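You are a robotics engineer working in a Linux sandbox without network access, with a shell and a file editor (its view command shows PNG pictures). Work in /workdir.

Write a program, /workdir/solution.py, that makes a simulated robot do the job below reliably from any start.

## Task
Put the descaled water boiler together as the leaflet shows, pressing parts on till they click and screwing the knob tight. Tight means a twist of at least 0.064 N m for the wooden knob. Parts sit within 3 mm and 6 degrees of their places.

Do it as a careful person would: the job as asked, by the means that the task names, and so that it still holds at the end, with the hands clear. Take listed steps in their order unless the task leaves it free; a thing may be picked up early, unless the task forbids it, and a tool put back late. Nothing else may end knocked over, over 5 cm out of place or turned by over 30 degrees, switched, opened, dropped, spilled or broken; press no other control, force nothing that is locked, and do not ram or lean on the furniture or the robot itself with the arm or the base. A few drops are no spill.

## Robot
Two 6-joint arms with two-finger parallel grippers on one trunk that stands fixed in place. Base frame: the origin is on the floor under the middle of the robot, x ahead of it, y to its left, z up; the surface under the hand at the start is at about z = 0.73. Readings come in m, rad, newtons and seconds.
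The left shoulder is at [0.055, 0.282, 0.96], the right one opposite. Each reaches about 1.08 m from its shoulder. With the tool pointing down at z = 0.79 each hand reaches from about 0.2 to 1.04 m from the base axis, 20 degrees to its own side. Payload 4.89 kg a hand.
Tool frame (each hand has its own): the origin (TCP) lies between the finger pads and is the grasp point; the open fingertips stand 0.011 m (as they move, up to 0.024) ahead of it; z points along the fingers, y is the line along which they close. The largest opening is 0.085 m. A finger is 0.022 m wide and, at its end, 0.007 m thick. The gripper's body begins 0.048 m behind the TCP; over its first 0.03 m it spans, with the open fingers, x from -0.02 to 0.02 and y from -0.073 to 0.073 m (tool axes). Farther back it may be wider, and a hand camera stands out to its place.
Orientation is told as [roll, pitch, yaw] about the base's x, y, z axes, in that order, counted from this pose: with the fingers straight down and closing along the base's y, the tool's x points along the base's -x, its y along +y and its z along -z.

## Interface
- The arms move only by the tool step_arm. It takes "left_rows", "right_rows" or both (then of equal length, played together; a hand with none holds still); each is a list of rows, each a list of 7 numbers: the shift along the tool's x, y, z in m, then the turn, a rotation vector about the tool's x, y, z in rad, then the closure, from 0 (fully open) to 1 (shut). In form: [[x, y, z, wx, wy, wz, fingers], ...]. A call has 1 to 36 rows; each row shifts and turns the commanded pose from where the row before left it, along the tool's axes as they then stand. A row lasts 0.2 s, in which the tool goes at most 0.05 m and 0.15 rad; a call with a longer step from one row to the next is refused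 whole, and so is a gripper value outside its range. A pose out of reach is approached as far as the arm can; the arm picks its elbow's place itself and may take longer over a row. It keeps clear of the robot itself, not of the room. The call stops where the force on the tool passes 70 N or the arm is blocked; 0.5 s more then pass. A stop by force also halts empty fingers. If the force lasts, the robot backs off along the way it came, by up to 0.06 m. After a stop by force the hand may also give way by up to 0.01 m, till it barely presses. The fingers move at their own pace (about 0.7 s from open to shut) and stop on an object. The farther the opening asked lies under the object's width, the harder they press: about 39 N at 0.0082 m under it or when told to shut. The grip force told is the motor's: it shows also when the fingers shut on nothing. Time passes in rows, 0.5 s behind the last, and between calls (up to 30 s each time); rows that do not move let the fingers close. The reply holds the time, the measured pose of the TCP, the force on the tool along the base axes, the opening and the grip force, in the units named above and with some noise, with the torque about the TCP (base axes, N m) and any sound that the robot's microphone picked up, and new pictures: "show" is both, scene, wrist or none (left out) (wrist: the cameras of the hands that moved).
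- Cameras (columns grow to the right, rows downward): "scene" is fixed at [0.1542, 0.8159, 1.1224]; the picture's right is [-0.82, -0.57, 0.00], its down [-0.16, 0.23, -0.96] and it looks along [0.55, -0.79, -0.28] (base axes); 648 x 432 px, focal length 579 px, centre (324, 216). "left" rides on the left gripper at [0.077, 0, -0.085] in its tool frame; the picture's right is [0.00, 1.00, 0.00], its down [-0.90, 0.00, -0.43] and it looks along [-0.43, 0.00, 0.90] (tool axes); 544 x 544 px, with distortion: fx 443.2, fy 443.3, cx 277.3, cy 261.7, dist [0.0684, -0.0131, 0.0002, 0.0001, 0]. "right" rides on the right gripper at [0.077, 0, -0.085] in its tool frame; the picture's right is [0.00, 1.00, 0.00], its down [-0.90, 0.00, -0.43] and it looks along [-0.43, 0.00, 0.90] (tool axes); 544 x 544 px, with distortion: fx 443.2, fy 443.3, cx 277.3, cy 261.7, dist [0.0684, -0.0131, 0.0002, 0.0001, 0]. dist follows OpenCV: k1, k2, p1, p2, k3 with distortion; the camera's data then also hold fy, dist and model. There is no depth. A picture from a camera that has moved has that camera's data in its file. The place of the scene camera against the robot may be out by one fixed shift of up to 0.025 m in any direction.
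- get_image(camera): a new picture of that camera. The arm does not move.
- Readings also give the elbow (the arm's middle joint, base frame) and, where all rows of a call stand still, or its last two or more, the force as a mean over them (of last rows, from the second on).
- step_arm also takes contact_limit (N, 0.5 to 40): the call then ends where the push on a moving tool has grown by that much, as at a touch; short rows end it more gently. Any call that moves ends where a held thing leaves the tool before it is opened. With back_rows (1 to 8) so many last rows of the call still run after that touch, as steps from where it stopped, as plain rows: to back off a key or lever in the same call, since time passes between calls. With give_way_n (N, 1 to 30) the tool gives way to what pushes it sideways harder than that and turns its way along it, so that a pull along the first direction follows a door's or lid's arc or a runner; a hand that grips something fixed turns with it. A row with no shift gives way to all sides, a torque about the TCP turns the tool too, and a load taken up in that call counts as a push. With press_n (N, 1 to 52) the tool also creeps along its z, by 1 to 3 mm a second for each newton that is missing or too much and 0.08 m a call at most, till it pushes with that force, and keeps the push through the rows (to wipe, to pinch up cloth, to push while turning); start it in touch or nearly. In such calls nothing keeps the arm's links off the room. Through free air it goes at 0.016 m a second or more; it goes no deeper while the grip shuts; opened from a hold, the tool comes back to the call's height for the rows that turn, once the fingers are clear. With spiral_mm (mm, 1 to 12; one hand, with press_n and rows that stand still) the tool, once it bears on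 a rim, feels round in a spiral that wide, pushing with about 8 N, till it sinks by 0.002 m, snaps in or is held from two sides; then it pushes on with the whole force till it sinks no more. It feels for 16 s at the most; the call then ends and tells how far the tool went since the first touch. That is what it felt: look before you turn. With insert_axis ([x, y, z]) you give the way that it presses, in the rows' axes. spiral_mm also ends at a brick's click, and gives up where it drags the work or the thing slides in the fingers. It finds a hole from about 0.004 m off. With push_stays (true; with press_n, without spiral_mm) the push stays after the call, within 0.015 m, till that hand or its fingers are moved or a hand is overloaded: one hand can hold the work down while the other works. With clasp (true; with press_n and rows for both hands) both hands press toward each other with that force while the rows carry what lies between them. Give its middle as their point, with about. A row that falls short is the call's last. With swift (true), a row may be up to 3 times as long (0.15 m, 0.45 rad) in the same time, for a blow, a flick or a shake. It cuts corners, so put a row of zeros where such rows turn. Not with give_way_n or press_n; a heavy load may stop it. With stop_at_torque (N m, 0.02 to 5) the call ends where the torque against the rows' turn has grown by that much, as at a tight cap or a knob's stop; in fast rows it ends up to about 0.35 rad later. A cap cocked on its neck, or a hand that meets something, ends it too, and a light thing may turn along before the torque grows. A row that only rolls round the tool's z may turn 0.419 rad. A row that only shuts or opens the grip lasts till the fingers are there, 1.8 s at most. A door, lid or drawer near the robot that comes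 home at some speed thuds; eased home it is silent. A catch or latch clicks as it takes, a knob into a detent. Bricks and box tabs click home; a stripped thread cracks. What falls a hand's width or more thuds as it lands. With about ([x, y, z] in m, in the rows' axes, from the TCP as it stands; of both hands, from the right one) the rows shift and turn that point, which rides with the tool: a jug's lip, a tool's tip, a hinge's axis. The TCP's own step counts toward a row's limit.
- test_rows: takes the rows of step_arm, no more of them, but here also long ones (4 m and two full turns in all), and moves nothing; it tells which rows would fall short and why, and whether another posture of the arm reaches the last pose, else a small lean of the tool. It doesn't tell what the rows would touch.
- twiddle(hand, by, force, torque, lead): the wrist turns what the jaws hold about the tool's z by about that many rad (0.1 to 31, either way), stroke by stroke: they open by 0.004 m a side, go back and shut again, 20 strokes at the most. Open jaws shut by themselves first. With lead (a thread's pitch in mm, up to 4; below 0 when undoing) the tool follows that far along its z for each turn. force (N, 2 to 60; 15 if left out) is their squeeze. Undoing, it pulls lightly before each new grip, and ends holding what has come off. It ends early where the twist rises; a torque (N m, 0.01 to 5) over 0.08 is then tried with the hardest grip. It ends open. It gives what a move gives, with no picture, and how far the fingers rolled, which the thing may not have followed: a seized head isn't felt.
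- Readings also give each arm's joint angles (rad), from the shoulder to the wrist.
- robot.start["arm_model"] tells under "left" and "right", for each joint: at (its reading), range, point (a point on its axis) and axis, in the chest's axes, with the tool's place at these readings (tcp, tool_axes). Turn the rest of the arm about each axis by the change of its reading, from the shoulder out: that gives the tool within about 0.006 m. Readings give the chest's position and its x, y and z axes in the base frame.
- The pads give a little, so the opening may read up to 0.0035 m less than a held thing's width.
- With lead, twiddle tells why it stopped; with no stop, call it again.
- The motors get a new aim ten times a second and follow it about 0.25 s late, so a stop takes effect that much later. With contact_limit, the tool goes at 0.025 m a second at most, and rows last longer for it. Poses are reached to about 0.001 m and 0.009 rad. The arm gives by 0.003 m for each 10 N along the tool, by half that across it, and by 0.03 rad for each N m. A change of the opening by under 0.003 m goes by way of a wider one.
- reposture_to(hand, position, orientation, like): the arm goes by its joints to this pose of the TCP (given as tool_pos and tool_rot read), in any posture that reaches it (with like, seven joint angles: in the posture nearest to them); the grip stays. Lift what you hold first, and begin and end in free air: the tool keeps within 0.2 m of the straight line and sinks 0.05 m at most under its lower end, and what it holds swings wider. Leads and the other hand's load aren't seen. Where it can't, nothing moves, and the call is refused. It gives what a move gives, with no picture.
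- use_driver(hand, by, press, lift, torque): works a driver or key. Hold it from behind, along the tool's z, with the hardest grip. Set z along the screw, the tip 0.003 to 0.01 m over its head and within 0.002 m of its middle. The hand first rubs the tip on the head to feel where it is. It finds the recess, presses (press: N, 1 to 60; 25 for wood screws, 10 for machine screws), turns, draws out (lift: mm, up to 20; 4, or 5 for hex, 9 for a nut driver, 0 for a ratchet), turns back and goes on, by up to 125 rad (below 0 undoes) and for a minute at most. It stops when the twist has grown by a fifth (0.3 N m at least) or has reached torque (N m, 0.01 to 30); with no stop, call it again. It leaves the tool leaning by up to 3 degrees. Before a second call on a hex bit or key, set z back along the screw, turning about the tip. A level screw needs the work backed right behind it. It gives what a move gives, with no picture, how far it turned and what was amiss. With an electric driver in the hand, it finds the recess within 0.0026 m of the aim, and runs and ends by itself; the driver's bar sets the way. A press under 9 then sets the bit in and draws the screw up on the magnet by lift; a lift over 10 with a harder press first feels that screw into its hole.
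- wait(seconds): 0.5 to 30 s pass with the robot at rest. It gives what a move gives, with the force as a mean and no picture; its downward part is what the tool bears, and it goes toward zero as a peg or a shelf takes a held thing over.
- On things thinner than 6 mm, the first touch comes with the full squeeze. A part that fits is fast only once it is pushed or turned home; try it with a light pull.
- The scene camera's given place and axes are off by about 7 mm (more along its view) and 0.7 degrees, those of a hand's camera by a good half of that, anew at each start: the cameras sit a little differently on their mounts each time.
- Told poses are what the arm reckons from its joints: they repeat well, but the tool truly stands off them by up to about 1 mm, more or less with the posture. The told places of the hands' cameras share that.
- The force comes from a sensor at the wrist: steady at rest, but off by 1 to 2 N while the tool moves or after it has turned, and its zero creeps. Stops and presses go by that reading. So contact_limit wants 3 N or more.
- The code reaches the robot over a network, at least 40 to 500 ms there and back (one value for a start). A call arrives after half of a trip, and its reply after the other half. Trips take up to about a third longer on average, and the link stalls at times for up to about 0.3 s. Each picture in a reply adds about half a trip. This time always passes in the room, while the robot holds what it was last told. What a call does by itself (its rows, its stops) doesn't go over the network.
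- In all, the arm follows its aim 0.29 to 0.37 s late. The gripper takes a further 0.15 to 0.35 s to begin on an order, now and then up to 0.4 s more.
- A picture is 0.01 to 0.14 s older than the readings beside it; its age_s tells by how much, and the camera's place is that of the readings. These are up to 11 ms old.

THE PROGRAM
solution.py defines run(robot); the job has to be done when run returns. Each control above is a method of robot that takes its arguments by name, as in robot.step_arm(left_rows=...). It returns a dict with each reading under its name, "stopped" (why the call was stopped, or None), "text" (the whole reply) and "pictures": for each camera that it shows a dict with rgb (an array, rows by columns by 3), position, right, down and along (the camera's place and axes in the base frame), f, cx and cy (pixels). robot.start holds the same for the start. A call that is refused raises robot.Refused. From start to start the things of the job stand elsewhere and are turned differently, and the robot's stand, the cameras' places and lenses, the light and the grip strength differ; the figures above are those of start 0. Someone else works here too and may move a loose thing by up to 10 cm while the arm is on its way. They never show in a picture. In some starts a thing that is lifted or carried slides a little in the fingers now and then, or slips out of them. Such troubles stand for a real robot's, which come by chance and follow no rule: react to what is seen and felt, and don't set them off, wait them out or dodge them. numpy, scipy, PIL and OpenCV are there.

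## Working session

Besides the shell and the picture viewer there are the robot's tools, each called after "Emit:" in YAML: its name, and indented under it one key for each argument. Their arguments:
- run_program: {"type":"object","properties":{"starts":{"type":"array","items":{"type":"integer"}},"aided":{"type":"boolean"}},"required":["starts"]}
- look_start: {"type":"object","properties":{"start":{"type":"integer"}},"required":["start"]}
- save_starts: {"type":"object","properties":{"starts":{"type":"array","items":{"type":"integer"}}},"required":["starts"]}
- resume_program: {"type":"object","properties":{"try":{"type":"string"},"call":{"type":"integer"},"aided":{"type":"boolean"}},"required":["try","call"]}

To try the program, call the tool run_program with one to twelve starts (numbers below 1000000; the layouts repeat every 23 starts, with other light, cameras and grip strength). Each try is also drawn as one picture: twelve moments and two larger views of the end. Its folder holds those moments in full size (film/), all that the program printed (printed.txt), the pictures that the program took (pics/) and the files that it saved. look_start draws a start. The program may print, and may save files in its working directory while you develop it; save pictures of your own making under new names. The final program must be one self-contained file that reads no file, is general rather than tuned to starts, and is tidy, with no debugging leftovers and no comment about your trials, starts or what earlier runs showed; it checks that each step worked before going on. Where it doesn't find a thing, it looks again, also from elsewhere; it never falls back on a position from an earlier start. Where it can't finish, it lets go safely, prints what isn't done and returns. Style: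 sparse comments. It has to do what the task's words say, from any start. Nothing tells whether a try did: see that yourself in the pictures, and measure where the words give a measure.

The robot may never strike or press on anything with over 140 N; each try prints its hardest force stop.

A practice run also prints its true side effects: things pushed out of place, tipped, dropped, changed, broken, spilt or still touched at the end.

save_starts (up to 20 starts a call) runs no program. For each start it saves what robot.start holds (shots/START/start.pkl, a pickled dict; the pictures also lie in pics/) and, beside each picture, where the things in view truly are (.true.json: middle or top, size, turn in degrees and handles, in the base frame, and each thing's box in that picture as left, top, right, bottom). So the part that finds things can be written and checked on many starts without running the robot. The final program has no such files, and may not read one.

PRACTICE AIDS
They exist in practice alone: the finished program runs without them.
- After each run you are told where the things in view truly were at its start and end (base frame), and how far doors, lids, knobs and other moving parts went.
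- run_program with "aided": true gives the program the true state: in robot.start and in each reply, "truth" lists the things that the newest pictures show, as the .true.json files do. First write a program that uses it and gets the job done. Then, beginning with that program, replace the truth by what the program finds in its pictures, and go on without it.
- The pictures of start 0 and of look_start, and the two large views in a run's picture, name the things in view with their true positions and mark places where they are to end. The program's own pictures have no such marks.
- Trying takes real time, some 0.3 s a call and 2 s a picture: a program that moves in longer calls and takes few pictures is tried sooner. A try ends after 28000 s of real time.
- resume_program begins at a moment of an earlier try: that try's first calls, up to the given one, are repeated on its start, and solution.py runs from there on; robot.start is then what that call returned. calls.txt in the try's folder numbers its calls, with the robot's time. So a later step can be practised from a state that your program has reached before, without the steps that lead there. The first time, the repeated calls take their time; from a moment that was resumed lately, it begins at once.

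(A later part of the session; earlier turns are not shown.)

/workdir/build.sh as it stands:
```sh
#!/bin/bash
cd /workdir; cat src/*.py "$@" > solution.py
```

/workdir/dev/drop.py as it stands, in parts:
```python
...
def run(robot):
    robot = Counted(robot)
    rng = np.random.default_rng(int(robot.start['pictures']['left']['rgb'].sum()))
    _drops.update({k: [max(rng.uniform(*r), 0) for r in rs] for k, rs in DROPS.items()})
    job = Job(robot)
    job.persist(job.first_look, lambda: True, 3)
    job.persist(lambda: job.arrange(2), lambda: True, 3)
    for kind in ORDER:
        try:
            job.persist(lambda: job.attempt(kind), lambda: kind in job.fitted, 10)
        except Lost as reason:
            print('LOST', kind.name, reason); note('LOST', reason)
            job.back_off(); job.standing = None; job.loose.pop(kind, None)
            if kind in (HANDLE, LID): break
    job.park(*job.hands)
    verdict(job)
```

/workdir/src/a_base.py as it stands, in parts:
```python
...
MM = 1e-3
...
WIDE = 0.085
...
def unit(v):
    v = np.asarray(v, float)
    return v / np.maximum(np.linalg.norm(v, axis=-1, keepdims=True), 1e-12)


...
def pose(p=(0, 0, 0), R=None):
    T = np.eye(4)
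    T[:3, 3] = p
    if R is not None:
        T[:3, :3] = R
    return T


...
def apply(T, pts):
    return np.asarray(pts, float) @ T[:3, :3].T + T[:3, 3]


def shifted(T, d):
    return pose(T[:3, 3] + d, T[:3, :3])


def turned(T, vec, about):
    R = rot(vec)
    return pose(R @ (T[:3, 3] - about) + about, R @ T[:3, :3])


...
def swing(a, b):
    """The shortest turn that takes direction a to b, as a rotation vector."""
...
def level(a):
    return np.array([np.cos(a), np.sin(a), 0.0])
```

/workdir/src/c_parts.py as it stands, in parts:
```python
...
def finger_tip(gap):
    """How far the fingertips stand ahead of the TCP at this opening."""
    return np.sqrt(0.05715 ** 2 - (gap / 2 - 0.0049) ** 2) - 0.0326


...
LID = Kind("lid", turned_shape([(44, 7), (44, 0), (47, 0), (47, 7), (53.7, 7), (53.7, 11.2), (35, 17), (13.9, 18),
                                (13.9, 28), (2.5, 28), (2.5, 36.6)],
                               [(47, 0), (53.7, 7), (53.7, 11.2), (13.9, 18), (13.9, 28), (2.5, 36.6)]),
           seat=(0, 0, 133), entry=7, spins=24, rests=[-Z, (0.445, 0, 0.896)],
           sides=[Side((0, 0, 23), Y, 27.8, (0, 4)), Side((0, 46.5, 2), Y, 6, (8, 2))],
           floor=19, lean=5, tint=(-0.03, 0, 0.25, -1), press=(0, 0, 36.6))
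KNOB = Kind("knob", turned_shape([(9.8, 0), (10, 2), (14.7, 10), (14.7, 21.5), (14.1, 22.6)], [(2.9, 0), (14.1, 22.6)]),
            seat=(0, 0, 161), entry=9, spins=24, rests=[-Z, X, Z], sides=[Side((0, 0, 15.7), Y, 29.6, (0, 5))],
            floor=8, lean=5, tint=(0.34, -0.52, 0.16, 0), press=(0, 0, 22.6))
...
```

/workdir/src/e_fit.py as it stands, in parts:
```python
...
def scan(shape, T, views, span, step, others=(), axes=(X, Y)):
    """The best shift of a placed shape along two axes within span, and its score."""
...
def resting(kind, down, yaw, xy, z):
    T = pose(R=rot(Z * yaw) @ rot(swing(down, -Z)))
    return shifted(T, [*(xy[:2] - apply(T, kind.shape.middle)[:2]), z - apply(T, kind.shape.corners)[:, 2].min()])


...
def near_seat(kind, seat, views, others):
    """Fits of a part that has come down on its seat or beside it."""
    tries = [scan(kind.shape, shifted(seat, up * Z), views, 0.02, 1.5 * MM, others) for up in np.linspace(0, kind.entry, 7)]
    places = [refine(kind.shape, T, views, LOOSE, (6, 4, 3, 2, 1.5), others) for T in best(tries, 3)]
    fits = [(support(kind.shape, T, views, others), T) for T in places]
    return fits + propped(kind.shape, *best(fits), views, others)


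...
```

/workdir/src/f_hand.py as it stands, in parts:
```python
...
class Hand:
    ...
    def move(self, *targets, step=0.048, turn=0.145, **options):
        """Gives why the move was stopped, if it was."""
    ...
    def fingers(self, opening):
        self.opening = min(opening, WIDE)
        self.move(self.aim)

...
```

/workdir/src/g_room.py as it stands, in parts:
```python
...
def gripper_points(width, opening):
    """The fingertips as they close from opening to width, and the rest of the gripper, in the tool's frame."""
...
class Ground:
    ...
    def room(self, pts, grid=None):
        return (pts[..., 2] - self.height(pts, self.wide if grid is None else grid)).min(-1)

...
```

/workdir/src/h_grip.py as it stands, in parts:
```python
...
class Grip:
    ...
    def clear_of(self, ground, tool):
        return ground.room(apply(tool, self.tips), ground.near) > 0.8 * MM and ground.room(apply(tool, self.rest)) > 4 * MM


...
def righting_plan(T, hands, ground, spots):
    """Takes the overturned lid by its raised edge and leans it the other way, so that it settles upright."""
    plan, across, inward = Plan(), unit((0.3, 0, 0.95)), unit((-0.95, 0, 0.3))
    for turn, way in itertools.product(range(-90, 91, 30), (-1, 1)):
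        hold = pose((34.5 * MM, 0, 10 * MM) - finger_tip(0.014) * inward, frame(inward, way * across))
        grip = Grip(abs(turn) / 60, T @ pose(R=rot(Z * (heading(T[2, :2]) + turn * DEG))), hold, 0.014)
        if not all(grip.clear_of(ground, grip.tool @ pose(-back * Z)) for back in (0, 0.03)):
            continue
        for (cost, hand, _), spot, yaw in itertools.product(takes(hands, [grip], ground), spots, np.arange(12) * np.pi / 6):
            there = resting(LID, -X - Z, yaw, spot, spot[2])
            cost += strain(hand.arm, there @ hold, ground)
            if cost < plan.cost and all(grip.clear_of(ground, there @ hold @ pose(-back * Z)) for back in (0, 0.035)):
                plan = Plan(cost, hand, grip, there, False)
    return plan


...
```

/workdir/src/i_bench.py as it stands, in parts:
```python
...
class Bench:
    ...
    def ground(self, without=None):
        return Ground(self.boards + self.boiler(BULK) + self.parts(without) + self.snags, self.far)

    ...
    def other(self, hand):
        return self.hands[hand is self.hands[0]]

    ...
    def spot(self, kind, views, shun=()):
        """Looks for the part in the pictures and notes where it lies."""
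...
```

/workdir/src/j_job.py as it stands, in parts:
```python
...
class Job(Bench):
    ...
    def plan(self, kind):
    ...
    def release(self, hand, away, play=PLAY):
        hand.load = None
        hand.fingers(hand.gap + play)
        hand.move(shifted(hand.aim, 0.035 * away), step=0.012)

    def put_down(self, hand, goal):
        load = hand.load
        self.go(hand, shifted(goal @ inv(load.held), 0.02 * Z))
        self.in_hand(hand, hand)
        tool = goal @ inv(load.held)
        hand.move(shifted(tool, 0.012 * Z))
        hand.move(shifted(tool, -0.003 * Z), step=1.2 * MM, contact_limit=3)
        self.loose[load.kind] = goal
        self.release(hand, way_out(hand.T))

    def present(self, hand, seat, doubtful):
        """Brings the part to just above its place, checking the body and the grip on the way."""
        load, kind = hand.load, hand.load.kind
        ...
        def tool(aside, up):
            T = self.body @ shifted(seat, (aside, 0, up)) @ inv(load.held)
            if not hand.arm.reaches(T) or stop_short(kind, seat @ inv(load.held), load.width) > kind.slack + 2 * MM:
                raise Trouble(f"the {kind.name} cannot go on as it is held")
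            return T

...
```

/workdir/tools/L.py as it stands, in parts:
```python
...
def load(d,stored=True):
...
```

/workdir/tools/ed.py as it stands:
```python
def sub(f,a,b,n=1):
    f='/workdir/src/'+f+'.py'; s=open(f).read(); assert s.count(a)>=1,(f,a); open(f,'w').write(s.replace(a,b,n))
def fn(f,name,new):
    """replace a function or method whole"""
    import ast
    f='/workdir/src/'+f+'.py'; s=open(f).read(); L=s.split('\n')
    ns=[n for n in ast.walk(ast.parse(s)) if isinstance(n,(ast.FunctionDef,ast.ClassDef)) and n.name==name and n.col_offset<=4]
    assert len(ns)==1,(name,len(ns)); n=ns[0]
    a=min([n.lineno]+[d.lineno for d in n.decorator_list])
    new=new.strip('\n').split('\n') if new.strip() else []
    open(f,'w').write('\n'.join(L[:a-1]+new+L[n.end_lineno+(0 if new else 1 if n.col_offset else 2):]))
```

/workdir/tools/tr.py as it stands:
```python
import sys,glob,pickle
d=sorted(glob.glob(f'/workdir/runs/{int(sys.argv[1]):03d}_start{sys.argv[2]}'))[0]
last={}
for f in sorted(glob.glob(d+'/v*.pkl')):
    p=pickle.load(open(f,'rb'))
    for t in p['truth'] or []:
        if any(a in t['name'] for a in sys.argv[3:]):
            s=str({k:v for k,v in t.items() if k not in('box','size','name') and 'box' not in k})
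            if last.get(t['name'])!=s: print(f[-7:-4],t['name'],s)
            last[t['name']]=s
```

```bash
cd /workdir && cat > /tmp/cfg.py <<'EOF'
ORDER = [LID, KNOB]
DROPS = {LID: [(0.0, 0.04), (0.04, 0.08), (0.05, 0.11)], KNOB: [(0.0, 0.02), (0.01, 0.04)]}
EOF
sed -i 's/lambda: kind in job.fitted, 10)/lambda: kind in job.fitted, 14)/' dev/drop.py; ./build.sh dev/rec.py dev/drop.py /tmp/cfg.py; python3 -c "import solution"
```

```text
(no output)
```

Emit:
run_program:
  starts: [107,108,109,110,111,112]
  aided: true

```text
start 107: the program ran to its end; ended at 636 s after 269 calls; force stops 0; side effects: kt filter on the floor; kt lid on the floor; kt lid was dropped, not set down; picture: runs/028_start107/film.png
truly, at the start (base frame, m): water boiler body middle [0.8, -0.072, 0.8], turned 172.0 degrees; scale filter middle [0.6, 0.209, 0.742], turned -15.0 degrees; steam tube middle [0.706, 0.092, 0.789], turned -81.0 degrees; water boiler handle middle [0.756, -0.306, 0.75], turned -92.0 degrees; switch cover middle [0.86, -0.409, 0.747], turned 88.0 degrees; lamp lens middle [0.771, -0.382, 0.748], turned 36.0 degrees; water boiler lid middle [0.892, 0.291, 0.755], turned -78.0 degrees; wooden knob middle [0.878, 0.149, 0.749], turned -16.0 degrees; boiler lid board middle [0.761, 0.192, 0.744], turned -81.0 degrees; boiler handle board middle [0.77, -0.359, 0.738], turned -92.0 degrees
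truly, at the end (base frame, m): water boiler body middle [0.747, -0.04, 0.8], turned -130.0 degrees; scale filter middle [0.372, -0.249, 0.004], turned -15.0 degrees; steam tube middle [0.706, 0.092, 0.789], turned -81.0 degrees; water boiler handle middle [0.756, -0.307, 0.75], turned -90.0 degrees; switch cover middle [0.86, -0.409, 0.747], turned 88.0 degrees; lamp lens middle [0.771, -0.382, 0.748], turned 36.0 degrees; water boiler lid middle [0.508, 0.319, 0.017], turned -38.0 degrees
truly, parts that move: kettle switch turns from 0 (shut) to 14 (open) degrees: 0 at the start, 0 to 0 on the way, 0 at the end; kettle lid turns from 0 (shut) to 82 (open) degrees: -0 at the start, -0 to -0 on the way, -0 at the end
trying again: the lid was let go 0.076 off
LOST lid the lid is not to be found
fitted 0 pics 138 cpu 266

start 108: the program ran to its end; ended at 553 s after 224 calls; force stops 0; side effects: none; picture: runs/028_start108/film.png
truly, at the start (base frame, m): water boiler body middle [0.781, -0.1, 0.8], turned -93.0 degrees; scale filter middle [0.686, 0.244, 0.742], turned -134.0 degrees; steam tube middle [0.679, 0.099, 0.789], turned -92.0 degrees; water boiler handle middle [0.772, -0.327, 0.75], turned -91.0 degrees; switch cover middle [0.899, -0.466, 0.747], turned 65.0 degrees; lamp lens middle [0.716, -0.396, 0.748], turned 101.0 degrees; water boiler lid middle [0.848, 0.13, 0.756], turned 43.0 degrees; wooden knob middle [0.64, 0.063, 0.749], turned 91.0 degrees; boiler handle board middle [0.786, -0.38, 0.738], turned -91.0 degrees; boiler lid board middle [0.752, 0.187, 0.744], turned -92.0 degrees
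truly, at the end (base frame, m): water boiler body middle [0.724, -0.04, 0.8], turned -123.0 degrees; scale filter middle [0.686, 0.244, 0.742], turned -134.0 degrees; steam tube middle [0.679, 0.099, 0.789], turned -92.0 degrees; water boiler handle middle [0.772, -0.327, 0.75], turned -91.0 degrees; switch cover middle [0.899, -0.466, 0.747], turned 65.0 degrees; lamp lens middle [0.716, -0.396, 0.748], turned 101.0 degrees; water boiler lid middle [0.74, -0.008, 0.888], turned -30.0 degrees; wooden knob middle [0.64, 0.063, 0.749], turned 91.0 degrees
truly, parts that move: kettle lid turns from 0 (shut) to 82 (open) degrees: -0 at the start, -0 to -0 on the way, -0 at the end
trying again: the lid was let go 0.084 off
trying again: the lid was let go 0.048 off
LOST lid the lid is not to be found
fitted 0 pics 115 cpu 190

start 109: the program ran to its end; ended at 1087 s after 427 calls; force stops 0; side effects: kt lens on the floor; kt lid was dropped, not set down; picture: runs/028_start109/film.png
truly, at the start (base frame, m): water boiler body middle [0.701, -0.029, 0.8], turned 78.0 degrees; scale filter middle [0.655, 0.118, 0.742], turned 23.0 degrees; steam tube middle [0.571, 0.174, 0.789], turned -95.0 degrees; water boiler handle middle [0.659, -0.242, 0.75], turned -91.0 degrees; switch cover middle [0.775, -0.217, 0.747], turned -1.0 degrees; lamp lens middle [0.511, -0.236, 0.74], turned 38.0 degrees; water boiler lid middle [0.739, 0.347, 0.756], turned 2.0 degrees; wooden knob middle [0.689, 0.183, 0.749], turned -150.0 degrees; boiler lid board middle [0.648, 0.258, 0.744], turned -95.0 degrees; boiler handle board middle [0.674, -0.294, 0.738], turned -91.0 degrees; cup middle [0.914, -0.167, 0.767], turned -86.0 degrees; saucer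 middle [0.913, -0.15, 0.741], turned -90.0 degrees; silver sachet middle [0.887, -0.002, 0.733]
truly, at the end (base frame, m): water boiler body middle [0.606, -0.026, 0.8], turned -170.0 degrees; steam tube middle [0.571, 0.174, 0.789], turned -95.0 degrees; water boiler handle middle [0.659, -0.242, 0.75], turned -91.0 degrees; switch cover middle [0.775, -0.217, 0.747], turned -1.0 degrees; lamp lens middle [0.328, -0.229, 0.01], turned -15.0 degrees; water boiler lid middle [0.607, -0.026, 0.882], turned -112.0 degrees; wooden knob middle [0.607, -0.026, 0.903], turned 157.0 degrees
truly, parts that move: kettle lid turns from 0 (shut) to 82 (open) degrees: -0 at the start, -0 to -0 on the way, -0 at the end; kettle switch turns from 0 (shut) to 14 (open) degrees: 0 at the start, 0 to 0 on the way, 0 at the end
trying again: the lid was let go 0.054 off
trying again: the lid was let go 0.051 off
trying again: the lid slipped out of the fingers
trying again: the lid was let go 0.032 off
trying again: the knob slipped out of the fingers
trying again: the knob was let go 0.011 off
fitted 2 pics 184 cpu 270

start 110: the program ran to its end; ended at 871 s after 302 calls; force stops 0; side effects: none; picture: runs/028_start110/film.png
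truly, at the start (base frame, m): water boiler body middle [0.654, 0.026, 0.8], turned -114.0 degrees; scale filter middle [0.528, 0.446, 0.739], turned -24.0 degrees; steam tube middle [0.597, 0.203, 0.789], turned -91.0 degrees; water boiler handle middle [0.639, -0.2, 0.75], turned -86.0 degrees; switch cover middle [0.623, -0.353, 0.747], turned -121.0 degrees; lamp lens middle [0.628, -0.282, 0.748], turned 31.0 degrees; water boiler lid middle [0.718, 0.273, 0.756], turned 25.0 degrees; wooden knob middle [0.539, 0.291, 0.749], turned -141.0 degrees; boiler handle board middle [0.658, -0.25, 0.738], turned -86.0 degrees; boiler lid board middle [0.668, 0.292, 0.744], turned -91.0 degrees; kettle lid middle [1.04, -0.306, 0.924], turned to -0.0 degrees (shut 0.0, open 82.0); cup middle [0.914, -0.117, 0.767], turned -86.0 degrees; saucer middle [0.913, -0.1, 0.741], turned -90.0 degrees
truly, at the end (base frame, m): water boiler body middle [0.654, 0.026, 0.8], turned -114.0 degrees; scale filter middle [0.528, 0.447, 0.739], turned -24.0 degrees; steam tube middle [0.597, 0.203, 0.789], turned -91.0 degrees; water boiler handle middle [0.639, -0.2, 0.75], turned -86.0 degrees; switch cover middle [0.623, -0.353, 0.747], turned -121.0 degrees; lamp lens middle [0.628, -0.282, 0.748], turned 31.0 degrees; water boiler lid middle [0.655, -0.022, 0.883], turned 70.0 degrees; wooden knob middle [0.539, 0.291, 0.749], turned -141.0 degrees
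truly, parts that move: kettle lid turns from 0 (shut) to 82 (open) degrees: -0 at the start, -0 to -0 on the way, -0 at the end; kettle switch turns from 0 (shut) to 14 (open) degrees: 0 at the start, 0 to 0 on the way, 0 at the end
trying again: the lid was let go 0.093 off
trying again: the lid was let go 0.042 off
LOST lid the lid is not to be found
fitted 0 pics 156 cpu 322

start 111: the program ran to its end; ended at 454 s after 175 calls; force stops 0; side effects: none; picture: runs/028_start111/film.png
truly, at the start (base frame, m): water boiler body middle [0.764, 0.099, 0.8], turned -99.0 degrees; scale filter middle [0.699, 0.307, 0.742], turned 138.0 degrees; steam tube middle [0.634, 0.302, 0.789], turned -92.0 degrees; water boiler handle middle [0.688, -0.113, 0.75], turned -94.0 degrees; switch cover middle [0.797, -0.253, 0.747], turned -37.0 degrees; lamp lens middle [0.613, -0.201, 0.748], turned 68.0 degrees; water boiler lid middle [0.833, 0.284, 0.756], turned 95.0 degrees; wooden knob middle [0.679, 0.268, 0.749], turned 80.0 degrees; boiler lid board middle [0.708, 0.389, 0.744], turned -92.0 degrees; boiler handle board middle [0.7, -0.166, 0.738], turned -94.0 degrees
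truly, at the end (base frame, m): water boiler body middle [0.764, 0.099, 0.8], turned -99.0 degrees; scale filter middle [0.699, 0.307, 0.742], turned 138.0 degrees; steam tube middle [0.634, 0.302, 0.789], turned -92.0 degrees; water boiler handle middle [0.688, -0.113, 0.75], turned -94.0 degrees; switch cover middle [0.797, -0.253, 0.747], turned -37.0 degrees; lamp lens middle [0.613, -0.201, 0.748], turned 68.0 degrees; water boiler lid middle [0.786, 0.138, 0.886], turned 90.0 degrees; wooden knob middle [0.679, 0.268, 0.749], turned 80.0 degrees
truly, parts that move: kettle lid turns from 0 (shut) to 82 (open) degrees: -0 at the start, -0 to -0 on the way, -0 at the end; kettle switch turns from 0 (shut) to 14 (open) degrees: 0 at the start, 0 to 0 on the way, 0 at the end
trying again: the lid was let go 0.058 off
LOST lid the lid is not to be found
fitted 0 pics 95 cpu 180

start 112: the program ran to its end; ended at 350 s after 158 calls; force stops 0; side effects: none; picture: runs/028_start112/film.png
truly, at the start (base frame, m): water boiler body middle [0.724, 0.026, 0.8], turned -91.0 degrees; scale filter middle [0.773, 0.247, 0.742], turned -58.0 degrees; steam tube middle [0.643, 0.181, 0.789], turned -90.0 degrees; water boiler handle middle [0.688, -0.206, 0.75], turned -88.0 degrees; switch cover middle [0.872, -0.344, 0.743], turned -172.0 degrees; lamp lens middle [0.578, -0.168, 0.748], turned -90.0 degrees; water boiler lid middle [0.852, 0.371, 0.756], turned -106.0 degrees; wooden knob middle [0.768, 0.163, 0.749], turned -124.0 degrees; boiler handle board middle [0.705, -0.258, 0.738], turned -88.0 degrees; boiler lid board middle [0.712, 0.271, 0.744], turned -90.0 degrees; cup middle [0.964, -0.117, 0.767], turned -86.0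 degrees; saucer middle [0.963, -0.1, 0.741], turned -90.0 degrees
truly, at the end (base frame, m): water boiler body middle [0.724, 0.026, 0.8], turned -91.0 degrees; scale filter middle [0.773, 0.247, 0.742], turned -58.0 degrees; steam tube middle [0.643, 0.181, 0.789], turned -90.0 degrees; water boiler handle middle [0.688, -0.206, 0.75], turned -88.0 degrees; switch cover middle [0.872, -0.344, 0.743], turned -172.0 degrees; lamp lens middle [0.578, -0.168, 0.748], turned -90.0 degrees; water boiler lid middle [0.744, 0.059, 0.888], turned -135.0 degrees; wooden knob middle [0.768, 0.163, 0.749], turned -124.0 degrees
truly, parts that move: kettle lid turns from 0 (shut) to 82 (open) degrees: -0 at the start, -0 to -0 on the way, -0 at the end
trying again: the lid was let go 0.059 off
LOST lid the lid is not to be found
fitted 0 pics 87 cpu 139
```

```bash
cd /workdir && W=190 ./lg 28 107 | sed -n '/FORCED/,$p' | grep -v " boards " | head -24; ./py tools/tr.py 28 107 "boiler lid" filter | grep -v board | cut -c1-110; echo; W=190 ./lg 28 109 | sed -n '/FORCED/,$p' | grep -v " boards \| body " | head -48; ./py tools/tr.py 28 109 "boiler lid" lens | grep -v board | cut -c1-110
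```

```text
275 FORCED lid 0.076
275 TROUBLE the lid was let go 0.076 off
348 close lid 72 [(0.56, -0.9), (0.5, -0.9)] 1 [ 0.6978 -0.2493  0.7723] [-91.9 153.6   0. ] TRUTH [-0.4  0.6  0.9] tilt 153.6/152
348 direct lid 0.25
348 plan ('right', array([57.9,  0. ,  2.6]), array([-0.95,  0.  ,  0.3 ]), array([ 0.02,  0.72, -0.69]), array([-1.  ,  0.03,  0.  ]))
357 hover 74 0.37 [0.6 1.7]
368 in hand 75 0.36 [-0.3  0.2  0. ] [0.2 0.5 0.3] TRUTH [ 5.7  8.9 -6.1] tilt 44.8/44
394 close lid 76 [(0.06, -0.9), (0.05, 1.0)] 0.01 [0.6762 0.2837 0.7709] [-78.7 153.6   0. ] TRUTH [169.8 -43.3 737.5] tilt 153.6/153
471 body 96 0.69 [ 0.4 -0.2] -0.0
471 close lid 96 [(0.3, 1.0), (0.29, 1.0)] 0.95 [ 0.7472 -0.0373  0.8571] [ 82.8   3.8 146.5] TRUTH [ 239.3 -355.1  858.4] tilt 3.8/153
550 body 116 0.71 [0.3 0.3] 0.1
550 close lid 116 [(0.36, 1.0), (0.24, 1.0)] 0.96 [ 0.747  -0.0366  0.8592] [  45.4    2.5 -175.2] TRUTH [ 239.5 -355.   860.5] tilt 2.5/153
627 body 136 0.7 [ 0.4 -0.3] 0.1
627 close lid 136 [(0.36, 1.0), (0.23, 1.0)] 0.97 [ 0.7471 -0.0369  0.8592] [  42.3    2.2 -172.1] TRUTH [ 239.6 -355.5  860.5] tilt 2.2/153
627 LOST the lid is not to be found
000 scale filter {'centre': [0.6, 0.209, 0.742], 'yaw': -15.0, 'tilt': 90, 'foot_top_z': [0.721, 0.763]}
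000 water boiler lid {'centre': [0.892, 0.291, 0.755], 'yaw': -78.0, 'tilt': 8, 'foot_top_z': [0.729, 0.782]}
050 water boiler lid {'centre': [0.648, -0.174, 0.767], 'yaw': -108.0, 'tilt': 0, 'foot_top_z': [0.749, 0.786]
051 water boiler lid {'centre': [0.648, -0.174, 0.753], 'yaw': -108.0, 'tilt': 5, 'foot_top_z': [0.728, 0.778]
054 water boiler lid {'centre': [0.698, -0.258, 0.755], 'yaw': 97.0, 'tilt': 152, 'foot_top_z': [0.71, 0.8]}
075 water boiler lid {'centre': [0.674, 0.277, 0.81], 'yaw': 13.0, 'tilt': 44, 'foot_top_z': [0.753, 0.868]}
076 scale filter {'centre': [0.372, -0.249, 0.004], 'yaw': -15.0, 'tilt': 69, 'foot_top_z': [-0.018, 0.026]}
076 water boiler lid {'centre': [0.508, 0.319, 0.017], 'yaw': -38.0, 'tilt': 153, 'foot_top_z': [-0.025, 0.06]

149 FORCED lid 0.054
149 TROUBLE the lid was let go 0.054 off
230 close lid 48 [(0.58, -0.9), (0.52, -0.9)] 1 [0.6811 0.2479 0.7726] [-137.9  153.6   -0. ] TRUTH [ 0.1 -0.6  1.2] tilt 153.6/153
230 direct lid 0.78
230 plan ('left', array([57.9,  0. ,  2.6]), array([-0.95,  0.  ,  0.3 ]), array([ 0.13,  0.76, -0.64]), array([-0.91,  0.34,  0.22]))
237 hover 50 0.52 [-0.3 -0.4]
248 in hand 51 0.57 [-0.1 -0.3  0.2] [ 0.2 -0.3 -0.1] TRUTH [-0.5  0.1  0.9] tilt 44.8/45
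272 close lid 52 [(0.08, 1.0), (0.08, -0.9)] 1 [ 0.5748 -0.2857  0.7725] [142.5 153.6   0. ] TRUTH [ 38.4 -37.7  -3.9] tilt 153.6/4
281 close lid 54 [(0.71, 1.0), (0.67, 1.0)] 1 [ 0.529  -0.2428  0.7412] [-22.    4.3  22.2] TRUTH [ 0.3 -0.3 -0.6] tilt 4.3/4
281 direct lid 0.45
281 plan ('right', array([ 0. ,  0. , 43.3]), array([ 0.,  0., -1.]), array([-0.07,  0.03, -1.  ]), array([-0.96,  0.25,  0.07]))
286 hover 56 0.74 [ 0.  -0.3]
297 FORCED lid 0.051
297 TROUBLE the lid was let go 0.051 off
370 close lid 75 [(0.39, -0.9), (0.38, -0.9)] 1 [ 0.5409 -0.2917  0.7651] [-51.1 153.6   0. ] TRUTH [ 3.   0.9 -5.3] tilt 153.6/145
379 close lid 77 [(0.41, -0.9), (0.37, -0.9)] 1 [ 0.5409 -0.2919  0.7647] [-50.7 153.6   0. ] TRUTH [ 3.   0.8 -5.7] tilt 153.6/145
388 close lid 79 [(0.55, -0.8), (0.43, -0.8)] 1 [ 0.5345 -0.2934  0.7701] [-29.7 145.5  13.7] TRUTH [0.5 0.5 1. ] tilt 145.5/145
388 direct lid 0.14
388 plan ('right', array([57.9,  0. ,  2.6]), array([-0.95,  0.  ,  0.3 ]), array([-0.53,  0.3 , -0.79]), array([-0.5 , -0.87, -0.  ]))
393 hover 81 0.56 [ 0.  -0.2]
401 TROUBLE the lid slipped out of the fingers
472 close lid 100 [(0.7, 1.0), (0.67, 1.0)] 1 [ 0.5103 -0.2779  0.7336] [ 179.1    7.2 -179. ] TRUTH [ 0.1  0.2 -0.2] tilt 7.2/8
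472 direct lid 0.52
472 plan ('right', array([ 0. ,  0. , 43.3]), array([ 0.,  0., -1.]), array([ 0.13, -0.  , -0.99]), array([-0.99, -0.  , -0.13]))
477 hover 102 0.63 [0.6 0.5]
489 FORCED lid 0.032
489 TROUBLE the lid was let go 0.032 off
563 close lid 121 [(0.81, 1.0), (0.71, 1.0)] 1 [ 0.6082 -0.027   0.8644] -161.6 TRUTH [ 0.2 -0.  -0.3] tilt 0.2/0
563 direct lid 0.45
563 plan ('right', array([ 0. ,  0. , 43.3]), array([ 0.,  0., -1.]), array([-0.,  0., -1.]), array([-0.95, -0.32,  0.  ]))
568 hover 123 0.74 [-0.3 -0.2]
574 in hand 124 0.68 [-0.1 -0.  -0. ] [ 0.  -0.2  0. ] TRUTH [0.4 0.  0.4] tilt 0.0/0
576 in hand 125 0.68 [-0.1  0.   0. ] [ 0.   0.1 -0. ] TRUTH [ 0.   0.3 -0.3] tilt 0.1/0
583 probe [0. 0.] [0.1 0.1 1.1] short 1.0 
585 push 8 1.2 
587 push 20 0.1 snap
605 close knob 126 [(0.67, 1.0), (0.64, 1.0)] 1 [0.704  0.1962 0.7382] 0.1 TRUTH [ 0.  -0.8  0.5] tilt 0.0/0
605 direct knob 0.55
605 plan ('left', array([ 1. ,  0. , 31.9]), array([ 0.,  0., -1.]), array([ 0.,  0., -1.]), array([-0.26, -0.97, -0.  ]))
609 hover 128 0.67 [-0.   0.2]
618 TROUBLE the knob slipped out of the fingers
701 close knob 147 [(0.68, 1.0), (0.65, 1.0)] 1 [0.669  0.0722 0.7304] 0.0 TRUTH [-0.   0.2  0.7] tilt 0.0/0
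701 direct knob 0.25
701 plan ('left', array([ 8. ,  0. , 31.9]), array([ 0.,  0., -1.]), array([ 0., -0., -1.]), array([-0.26,  0.97, -0.  ]))
708 hover 149 0.6 [-0.1  0.2]
719 FORCED knob 0.011
719 TROUBLE the knob was let go 0.011 off
797 close knob 168 [(0.57, -0.1), (0.56, -0.0)] 1 [0.5369 0.0613 0.7457] [-26.1  95.6   0. ] TRUTH [ 0.  -0.7 -0.4] tilt 95.6/96
000 lamp lens {'centre': [0.511, -0.236, 0.74], 'yaw': 38.0, 'tilt': 0, 'foot_top_z': [0.73, 0.75]}
000 water boiler lid {'centre': [0.739, 0.347, 0.756], 'yaw': 2.0, 'tilt': 0, 'foot_top_z': [0.738, 0.775]}
030 water boiler lid {'centre': [0.675, 0.243, 0.755], 'yaw': -12.0, 'tilt': 153, 'foot_top_z': [0.705, 0.806]
051 water boiler lid {'centre': [0.563, -0.289, 0.804], 'yaw': 24.0, 'tilt': 45, 'foot_top_z': [0.747, 0.862]}
052 lamp lens {'centre': [0.511, -0.236, 0.74], 'yaw': 39.0, 'tilt': 3, 'foot_top_z': [0.73, 0.75]}
052 water boiler lid {'centre': [0.53, -0.243, 0.76], 'yaw': 11.0, 'tilt': 4, 'foot_top_z': [0.736, 0.784]}
057 lamp lens {'centre': [0.328, -0.229, 0.01], 'yaw': -15.0, 'tilt': 180, 'foot_top_z': [0.0, 0.02]}
057 water boiler lid {'centre': [0.543, -0.299, 0.754], 'yaw': -113.0, 'tilt': 145, 'foot_top_z': [0.704, 0.80
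082 water boiler lid {'centre': [0.508, -0.278, 0.752], 'yaw': -123.0, 'tilt': 8, 'foot_top_z': [0.724, 0.781]
103 water boiler lid {'centre': [0.608, -0.027, 0.883], 'yaw': -105.0, 'tilt': 0, 'foot_top_z': [0.864, 0.901]
124 water boiler lid {'centre': [0.608, -0.026, 0.918], 'yaw': -105.0, 'tilt': 0, 'foot_top_z': [0.9, 0.937]}
125 water boiler lid {'centre': [0.608, -0.027, 0.899], 'yaw': -105.0, 'tilt': 0, 'foot_top_z': [0.881, 0.918]
126 water boiler lid {'centre': [0.608, -0.027, 0.882], 'yaw': -104.0, 'tilt': 0, 'foot_top_z': [0.863, 0.9]}
```

View /workdir/runs/028_start107/film.png

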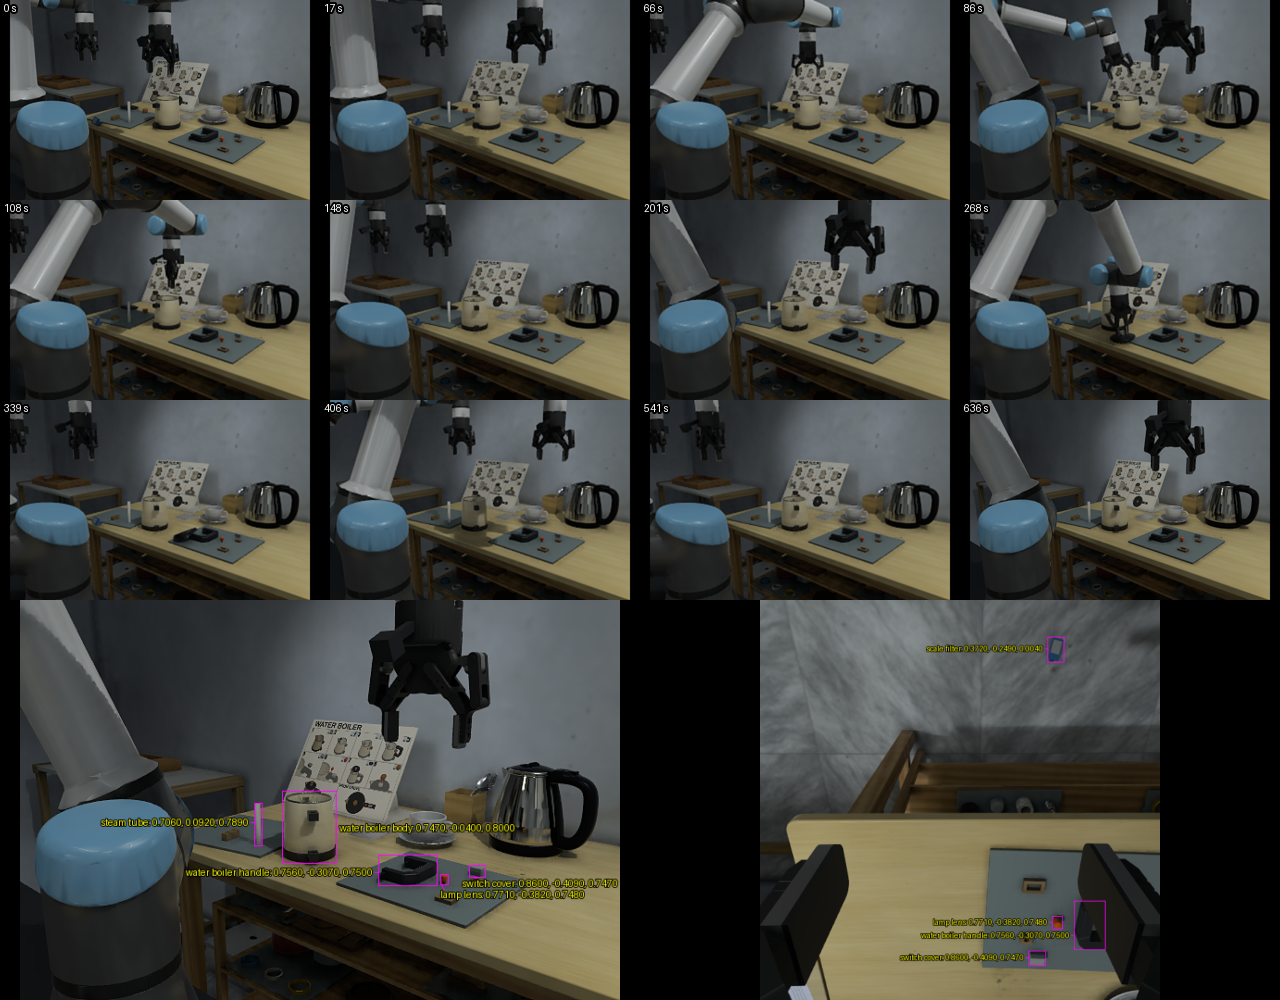

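```bash
cd /workdir && ./lg 28 107 368 385 | cut -c1-110; cat > /tmp/e6.py <<'EOF'
from ed import *
sub('j_job', '''    def put_down(self, hand, goal):''', '''    def let_down(self, hand):
        """Lowers a part that leans on the lower finger, then tips that finger out from under it."""
        hand.load = None
        for opening in (0.03, 0.055, WIDE):
            hand.fingers(opening)
        tip = apply(hand.aim, (0, -np.sign(hand.aim[2, 1]) * WIDE / 2, finger_tip(WIDE)))
        steep = turned(hand.aim, 0.7 * swing(hand.aim[:3, 2], -Z), tip)
        back = shifted(steep, -0.025 * unit(hand.aim[:3, 2] * (1, 1, 0)))
        hand.move(steep, back, shifted(back, 0.04 * Z), step=0.006, turn=0.07)

    def put_down(self, hand, goal):''')
sub('j_job', '''        self.loose[load.kind] = goal
        self.release(hand, way_out(hand.T))''', '''        self.loose[load.kind] = goal
        if stacked(hand.T):
            self.let_down(hand)
        else:
            self.release(hand, Z)''')
fn('h_grip', 'way_out', '''
def stacked(tool):
    """Whether one finger stands over the other."""
    return abs(tool[2, 1]) > 0.55


def way_out(tool):
    return -tool[:3, 2] if stacked(tool) else Z
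''')
sub('h_grip', "there = resting(LID, -X - Z, yaw, spot, spot[2])", "there = resting(LID, -X - Z, yaw, spot - 0.025 * level(yaw), spot[2])")
sub('h_grip', '''            if cost < plan.cost and all(grip.clear_of(ground, there @ hold @ pose(-back * Z)) for back in (0, 0.035)):
''', '''            if cost < plan.cost and ground.room(apply(there @ hold, opened)) > 2 * MM:
''')
sub('h_grip', '''    for turn, way in itertools.product(range(-90''', '''    opened = np.vstack([pts - back * Z for pts in gripper_points(0.014, WIDE) for back in (0, 0.02)])
    for turn, way in itertools.product(range(-90''')
sub('e_fit', '''    tries = [scan(kind.shape, shifted(seat, up * Z), views, 0.02, 1.5 * MM, others) for''', '''    span = 0.055 if kind is LID else 0.02
    tries = [scan(kind.shape, shifted(seat, up * Z), views, span, 1.5 * MM, others) for''')
EOF
./py /tmp/e6.py; cat > /tmp/cfg.py <<'EOF'
ORDER = [LID, KNOB]
DROPS = {LID: [(0.03, 0.05), (0.07, 0.11)], KNOB: [(0.02, 0.045)]}
EOF
./build.sh dev/rec.py dev/drop.py /tmp/cfg.py; python3 -c "import solution"
```

```text
368    mv r 28  [0.6352 0.2599 0.8336] err [ 1.2  0.2 -0.2] 4 F [-6.  4. -5.] gap 12.4  
368 in hand 75 0.36 [-0.3  0.2  0. ] [0.2 0.5 0.3] TRUTH [ 5.7  8.9 -6.1] tilt 44.8/44
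370    mv r 1  [0.6354 0.2601 0.8263] err [1.1 0.7 0.3] 5 F [-5.  4. -5.] gap 12.4  
373    mv r 13 3 [0.635  0.2594 0.8117] err [ 0.7 -0.   0.7] 5 F [-0. -0. -1.] gap 12.4  
375    mv r 1  [0.6349 0.2593 0.8116] err [ 0.3 -0.1  0.3] 7 F [-0.  0. -0.] gap 21.6  
376    mv r 3  [0.6085 0.2442 0.8278] err [0.5 0.5 0.1] 4 F [-0.  0. -1.] gap 21.6  
385    mv r 34  [ 0.4021 -0.5412  1.0808] err [ 2.1 -1.2  0.8] 2 F [ 4. -4.  2.] gap 21.6  thud, thud, thud, t
```

Emit:
run_program:
  starts: [107,108,109,110,111,112]
  aided: true

```text
start 107: the program ran to its end; ended at 714 s after 305 calls; force stops 0; side effects: kt knob on the floor; picture: runs/029_start107/film.png
truly, at the start (base frame, m): water boiler body middle [0.8, -0.072, 0.8], turned 172.0 degrees; scale filter middle [0.6, 0.209, 0.742], turned -15.0 degrees; steam tube middle [0.706, 0.092, 0.789], turned -81.0 degrees; water boiler handle middle [0.756, -0.306, 0.75], turned -92.0 degrees; switch cover middle [0.86, -0.409, 0.747], turned 88.0 degrees; lamp lens middle [0.771, -0.382, 0.748], turned 36.0 degrees; water boiler lid middle [0.892, 0.291, 0.755], turned -78.0 degrees; wooden knob middle [0.878, 0.149, 0.749], turned -16.0 degrees; boiler lid board middle [0.761, 0.192, 0.744], turned -81.0 degrees; boiler handle board middle [0.77, -0.359, 0.738], turned -92.0 degrees
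truly, at the end (base frame, m): water boiler body middle [0.71, -0.072, 0.8], turned -128.0 degrees; scale filter middle [0.6, 0.209, 0.742], turned -15.0 degrees; steam tube middle [0.706, 0.092, 0.789], turned -81.0 degrees; water boiler handle middle [0.756, -0.306, 0.75], turned -92.0 degrees; switch cover middle [0.86, -0.409, 0.747], turned 88.0 degrees; lamp lens middle [0.771, -0.382, 0.748], turned 36.0 degrees; water boiler lid middle [0.711, -0.071, 0.882], turned -145.0 degrees; wooden knob middle [0.256, -0.286, 0.014], turned -65.0 degrees
truly, parts that move: kettle switch turns from 0 (shut) to 14 (open) degrees: 0 at the start, 0 to 0 on the way, 0 at the end; kettle lid turns from 0 (shut) to 82 (open) degrees: -0 at the start, -0 to -0 on the way, -0 at the end
trying again: the lid was let go 0.070 off
trying again: the lid was let go 0.039 off
trying again: the knob was let go 0.031 off
LOST knob the knob is not to be found
fitted 1 pics 147 cpu 283

start 108: the program ran to its end; ended at 817 s after 283 calls; force stops 0; side effects: none; picture: runs/029_start108/film.png
truly, at the start (base frame, m): water boiler body middle [0.781, -0.1, 0.8], turned -93.0 degrees; scale filter middle [0.686, 0.244, 0.742], turned -134.0 degrees; steam tube middle [0.679, 0.099, 0.789], turned -92.0 degrees; water boiler handle middle [0.772, -0.327, 0.75], turned -91.0 degrees; switch cover middle [0.899, -0.466, 0.747], turned 65.0 degrees; lamp lens middle [0.716, -0.396, 0.748], turned 101.0 degrees; water boiler lid middle [0.848, 0.13, 0.756], turned 43.0 degrees; wooden knob middle [0.64, 0.063, 0.749], turned 91.0 degrees; boiler handle board middle [0.786, -0.38, 0.738], turned -91.0 degrees; boiler lid board middle [0.752, 0.187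, 0.744], turned -92.0 degrees
truly, at the end (base frame, m): water boiler body middle [0.725, -0.039, 0.8], turned -125.0 degrees; scale filter middle [0.686, 0.244, 0.742], turned -134.0 degrees; steam tube middle [0.679, 0.099, 0.789], turned -92.0 degrees; water boiler handle middle [0.774, -0.331, 0.75], turned -97.0 degrees; switch cover middle [0.899, -0.466, 0.747], turned 65.0 degrees; lamp lens middle [0.716, -0.396, 0.748], turned 101.0 degrees; water boiler lid middle [0.726, -0.038, 0.882], turned -90.0 degrees; wooden knob middle [0.726, -0.038, 0.903], turned 38.0 degrees
truly, parts that move: kettle lid turns from 0 (shut) to 82 (open) degrees: -0 at the start, -0 to -0 on the way, -0 at the end
trying again: the lid was let go 0.078 off
trying again: the lid was let go 0.041 off
trying again: the knob was let go 0.034 off
fitted 2 pics 113 cpu 158

start 109: the program ran to its end; ended at 3056 s after 1265 calls; force stops 0; side effects: kt lid was dropped, not set down; picture: runs/029_start109/film.png
truly, at the start (base frame, m): water boiler body middle [0.701, -0.029, 0.8], turned 78.0 degrees; scale filter middle [0.655, 0.118, 0.742], turned 23.0 degrees; steam tube middle [0.571, 0.174, 0.789], turned -95.0 degrees; water boiler handle middle [0.659, -0.242, 0.75], turned -91.0 degrees; switch cover middle [0.775, -0.217, 0.747], turned -1.0 degrees; lamp lens middle [0.511, -0.236, 0.74], turned 38.0 degrees; water boiler lid middle [0.739, 0.347, 0.756], turned 2.0 degrees; wooden knob middle [0.689, 0.183, 0.749], turned -150.0 degrees; boiler lid board middle [0.648, 0.258, 0.744], turned -95.0 degrees; boiler handle board middle [0.674, -0.294, 0.738], turned -91.0 degrees; cup middle [0.914, -0.167, 0.767], turned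 -86.0 degrees; saucer middle [0.913, -0.15, 0.741], turned -90.0 degrees; silver sachet middle [0.887, -0.002, 0.733]
truly, at the end (base frame, m): water boiler body middle [0.61, -0.033, 0.8], turned -162.0 degrees; scale filter middle [0.594, 0.219, 0.749], turned 14.0 degrees; steam tube middle [0.571, 0.174, 0.789], turned -95.0 degrees; water boiler handle middle [0.662, -0.243, 0.75], turned -92.0 degrees; switch cover middle [0.775, -0.217, 0.747], turned -1.0 degrees; lamp lens middle [0.511, -0.236, 0.74], turned 38.0 degrees; water boiler lid middle [0.562, -0.294, 0.754], turned 4.0 degrees
truly, parts that move: kettle lid turns from 0 (shut) to 82 (open) degrees: -0 at the start, -0 to -0 on the way, -0 at the end; kettle switch turns from 0 (shut) to 14 (open) degrees: 0 at the start, 0 to 0 on the way, 0 at the end
trying again: the lid was let go 0.081 off
trying again: the lid slipped out of the fingers
trying again: the lid was let go 0.046 off
trying again: the fingers missed the lid
trying again: the lid has moved
trying again: the lid has moved
trying again: the lid has moved
trying again: the lid has moved
trying again: the fingers missed the lid
trying again: the lid has moved
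trying again: the lid has moved
trying again: the lid has moved
LOST lid too many tries
fitted 0 pics 683 cpu 1730

start 110: the program ran to its end; ended at 885 s after 281 calls; force stops 0; side effects: none; picture: runs/029_start110/film.png
truly, at the start (base frame, m): water boiler body middle [0.654, 0.026, 0.8], turned -114.0 degrees; scale filter middle [0.528, 0.446, 0.739], turned -24.0 degrees; steam tube middle [0.597, 0.203, 0.789], turned -91.0 degrees; water boiler handle middle [0.639, -0.2, 0.75], turned -86.0 degrees; switch cover middle [0.623, -0.353, 0.747], turned -121.0 degrees; lamp lens middle [0.628, -0.282, 0.748], turned 31.0 degrees; water boiler lid middle [0.718, 0.273, 0.756], turned 25.0 degrees; wooden knob middle [0.539, 0.291, 0.749], turned -141.0 degrees; boiler handle board middle [0.658, -0.25, 0.738], turned -86.0 degrees; boiler lid board middle [0.668, 0.292, 0.744], turned -91.0 degrees; kettle lid middle [1.04, -0.306, 0.924], turned to -0.0 degrees (shut 0.0, open 82.0); cup middle [0.914, -0.117, 0.767], turned -86.0 degrees; saucer middle [0.913, -0.1, 0.741], turned -90.0 degrees
truly, at the end (base frame, m): water boiler body middle [0.655, 0.027, 0.8], turned -114.0 degrees; scale filter middle [0.528, 0.447, 0.739], turned -24.0 degrees; steam tube middle [0.597, 0.203, 0.789], turned -91.0 degrees; water boiler handle middle [0.639, -0.2, 0.75], turned -86.0 degrees; switch cover middle [0.623, -0.353, 0.747], turned -121.0 degrees; lamp lens middle [0.628, -0.282, 0.748], turned 31.0 degrees; water boiler lid middle [0.656, 0.028, 0.882], turned 174.0 degrees; wooden knob middle [0.656, 0.028, 0.903], turned 150.0 degrees
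truly, parts that move: kettle lid turns from 0 (shut) to 82 (open) degrees: -0 at the start, -0 to -0 on the way, -0 at the end; kettle switch turns from 0 (shut) to 14 (open) degrees: 0 at the start, 0 to 0 on the way, 0 at the end
trying again: the lid was let go 0.072 off
trying again: the lid was let go 0.041 off
trying again: the knob was let go 0.038 off
fitted 2 pics 116 cpu 182

start 111: the program ran to its end; ended at 994 s after 353 calls; force stops 0; side effects: none; picture: runs/029_start111/film.png
truly, at the start (base frame, m): water boiler body middle [0.764, 0.099, 0.8], turned -99.0 degrees; scale filter middle [0.699, 0.307, 0.742], turned 138.0 degrees; steam tube middle [0.634, 0.302, 0.789], turned -92.0 degrees; water boiler handle middle [0.688, -0.113, 0.75], turned -94.0 degrees; switch cover middle [0.797, -0.253, 0.747], turned -37.0 degrees; lamp lens middle [0.613, -0.201, 0.748], turned 68.0 degrees; water boiler lid middle [0.833, 0.284, 0.756], turned 95.0 degrees; wooden knob middle [0.679, 0.268, 0.749], turned 80.0 degrees; boiler lid board middle [0.708, 0.389, 0.744], turned -92.0 degrees; boiler handle board middle [0.7, -0.166, 0.738], turned -94.0 degrees
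truly, at the end (base frame, m): water boiler body middle [0.765, 0.099, 0.8], turned -99.0 degrees; scale filter middle [0.699, 0.307, 0.742], turned 138.0 degrees; steam tube middle [0.634, 0.302, 0.789], turned -92.0 degrees; water boiler handle middle [0.688, -0.113, 0.75], turned -94.0 degrees; switch cover middle [0.797, -0.253, 0.747], turned -37.0 degrees; lamp lens middle [0.613, -0.201, 0.748], turned 68.0 degrees; water boiler lid middle [0.765, 0.101, 0.882], turned 142.0 degrees; wooden knob middle [0.765, 0.101, 0.903], turned 30.0 degrees
truly, parts that move: kettle lid turns from 0 (shut) to 82 (open) degrees: -0 at the start, -0 to -0 on the way, -0 at the end
trying again: the lid was let go 0.084 off
trying again: the lid has moved
trying again: the lid was let go 0.041 off
trying again: the knob was let go 0.023 off
fitted 2 pics 151 cpu 235

start 112: the program ran to its end; ended at 1305 s after 514 calls; force stops 0; side effects: none; picture: runs/029_start112/film.png
truly, at the start (base frame, m): water boiler body middle [0.724, 0.026, 0.8], turned -91.0 degrees; scale filter middle [0.773, 0.247, 0.742], turned -58.0 degrees; steam tube middle [0.643, 0.181, 0.789], turned -90.0 degrees; water boiler handle middle [0.688, -0.206, 0.75], turned -88.0 degrees; switch cover middle [0.872, -0.344, 0.743], turned -172.0 degrees; lamp lens middle [0.578, -0.168, 0.748], turned -90.0 degrees; water boiler lid middle [0.852, 0.371, 0.756], turned -106.0 degrees; wooden knob middle [0.768, 0.163, 0.749], turned -124.0 degrees; boiler handle board middle [0.705, -0.258, 0.738], turned -88.0 degrees; boiler lid board middle [0.712, 0.271, 0.744], turned -90.0 degrees; cup middle [0.964, -0.117, 0.767], turned -86.0 degrees; saucer middle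 [0.963, -0.1, 0.741], turned -90.0 degrees
truly, at the end (base frame, m): water boiler body middle [0.724, 0.025, 0.8], turned -101.0 degrees; scale filter middle [0.745, 0.296, 0.742], turned -77.0 degrees; steam tube middle [0.643, 0.181, 0.789], turned -90.0 degrees; water boiler handle middle [0.688, -0.206, 0.75], turned -88.0 degrees; switch cover middle [0.872, -0.344, 0.743], turned -172.0 degrees; lamp lens middle [0.578, -0.168, 0.748], turned -90.0 degrees; water boiler lid middle [0.724, 0.027, 0.882], turned -37.0 degrees; wooden knob middle [0.724, 0.027, 0.903], turned -65.0 degrees
truly, parts that move: kettle lid turns from 0 (shut) to 82 (open) degrees: -0 at the start, -0 to -0 on the way, -0 at the end
trying again: the lid was let go 0.091 off
trying again: the lid was let go 0.038 off
trying again: the knob was let go 0.024 off
fitted 2 pics 246 cpu 399
```

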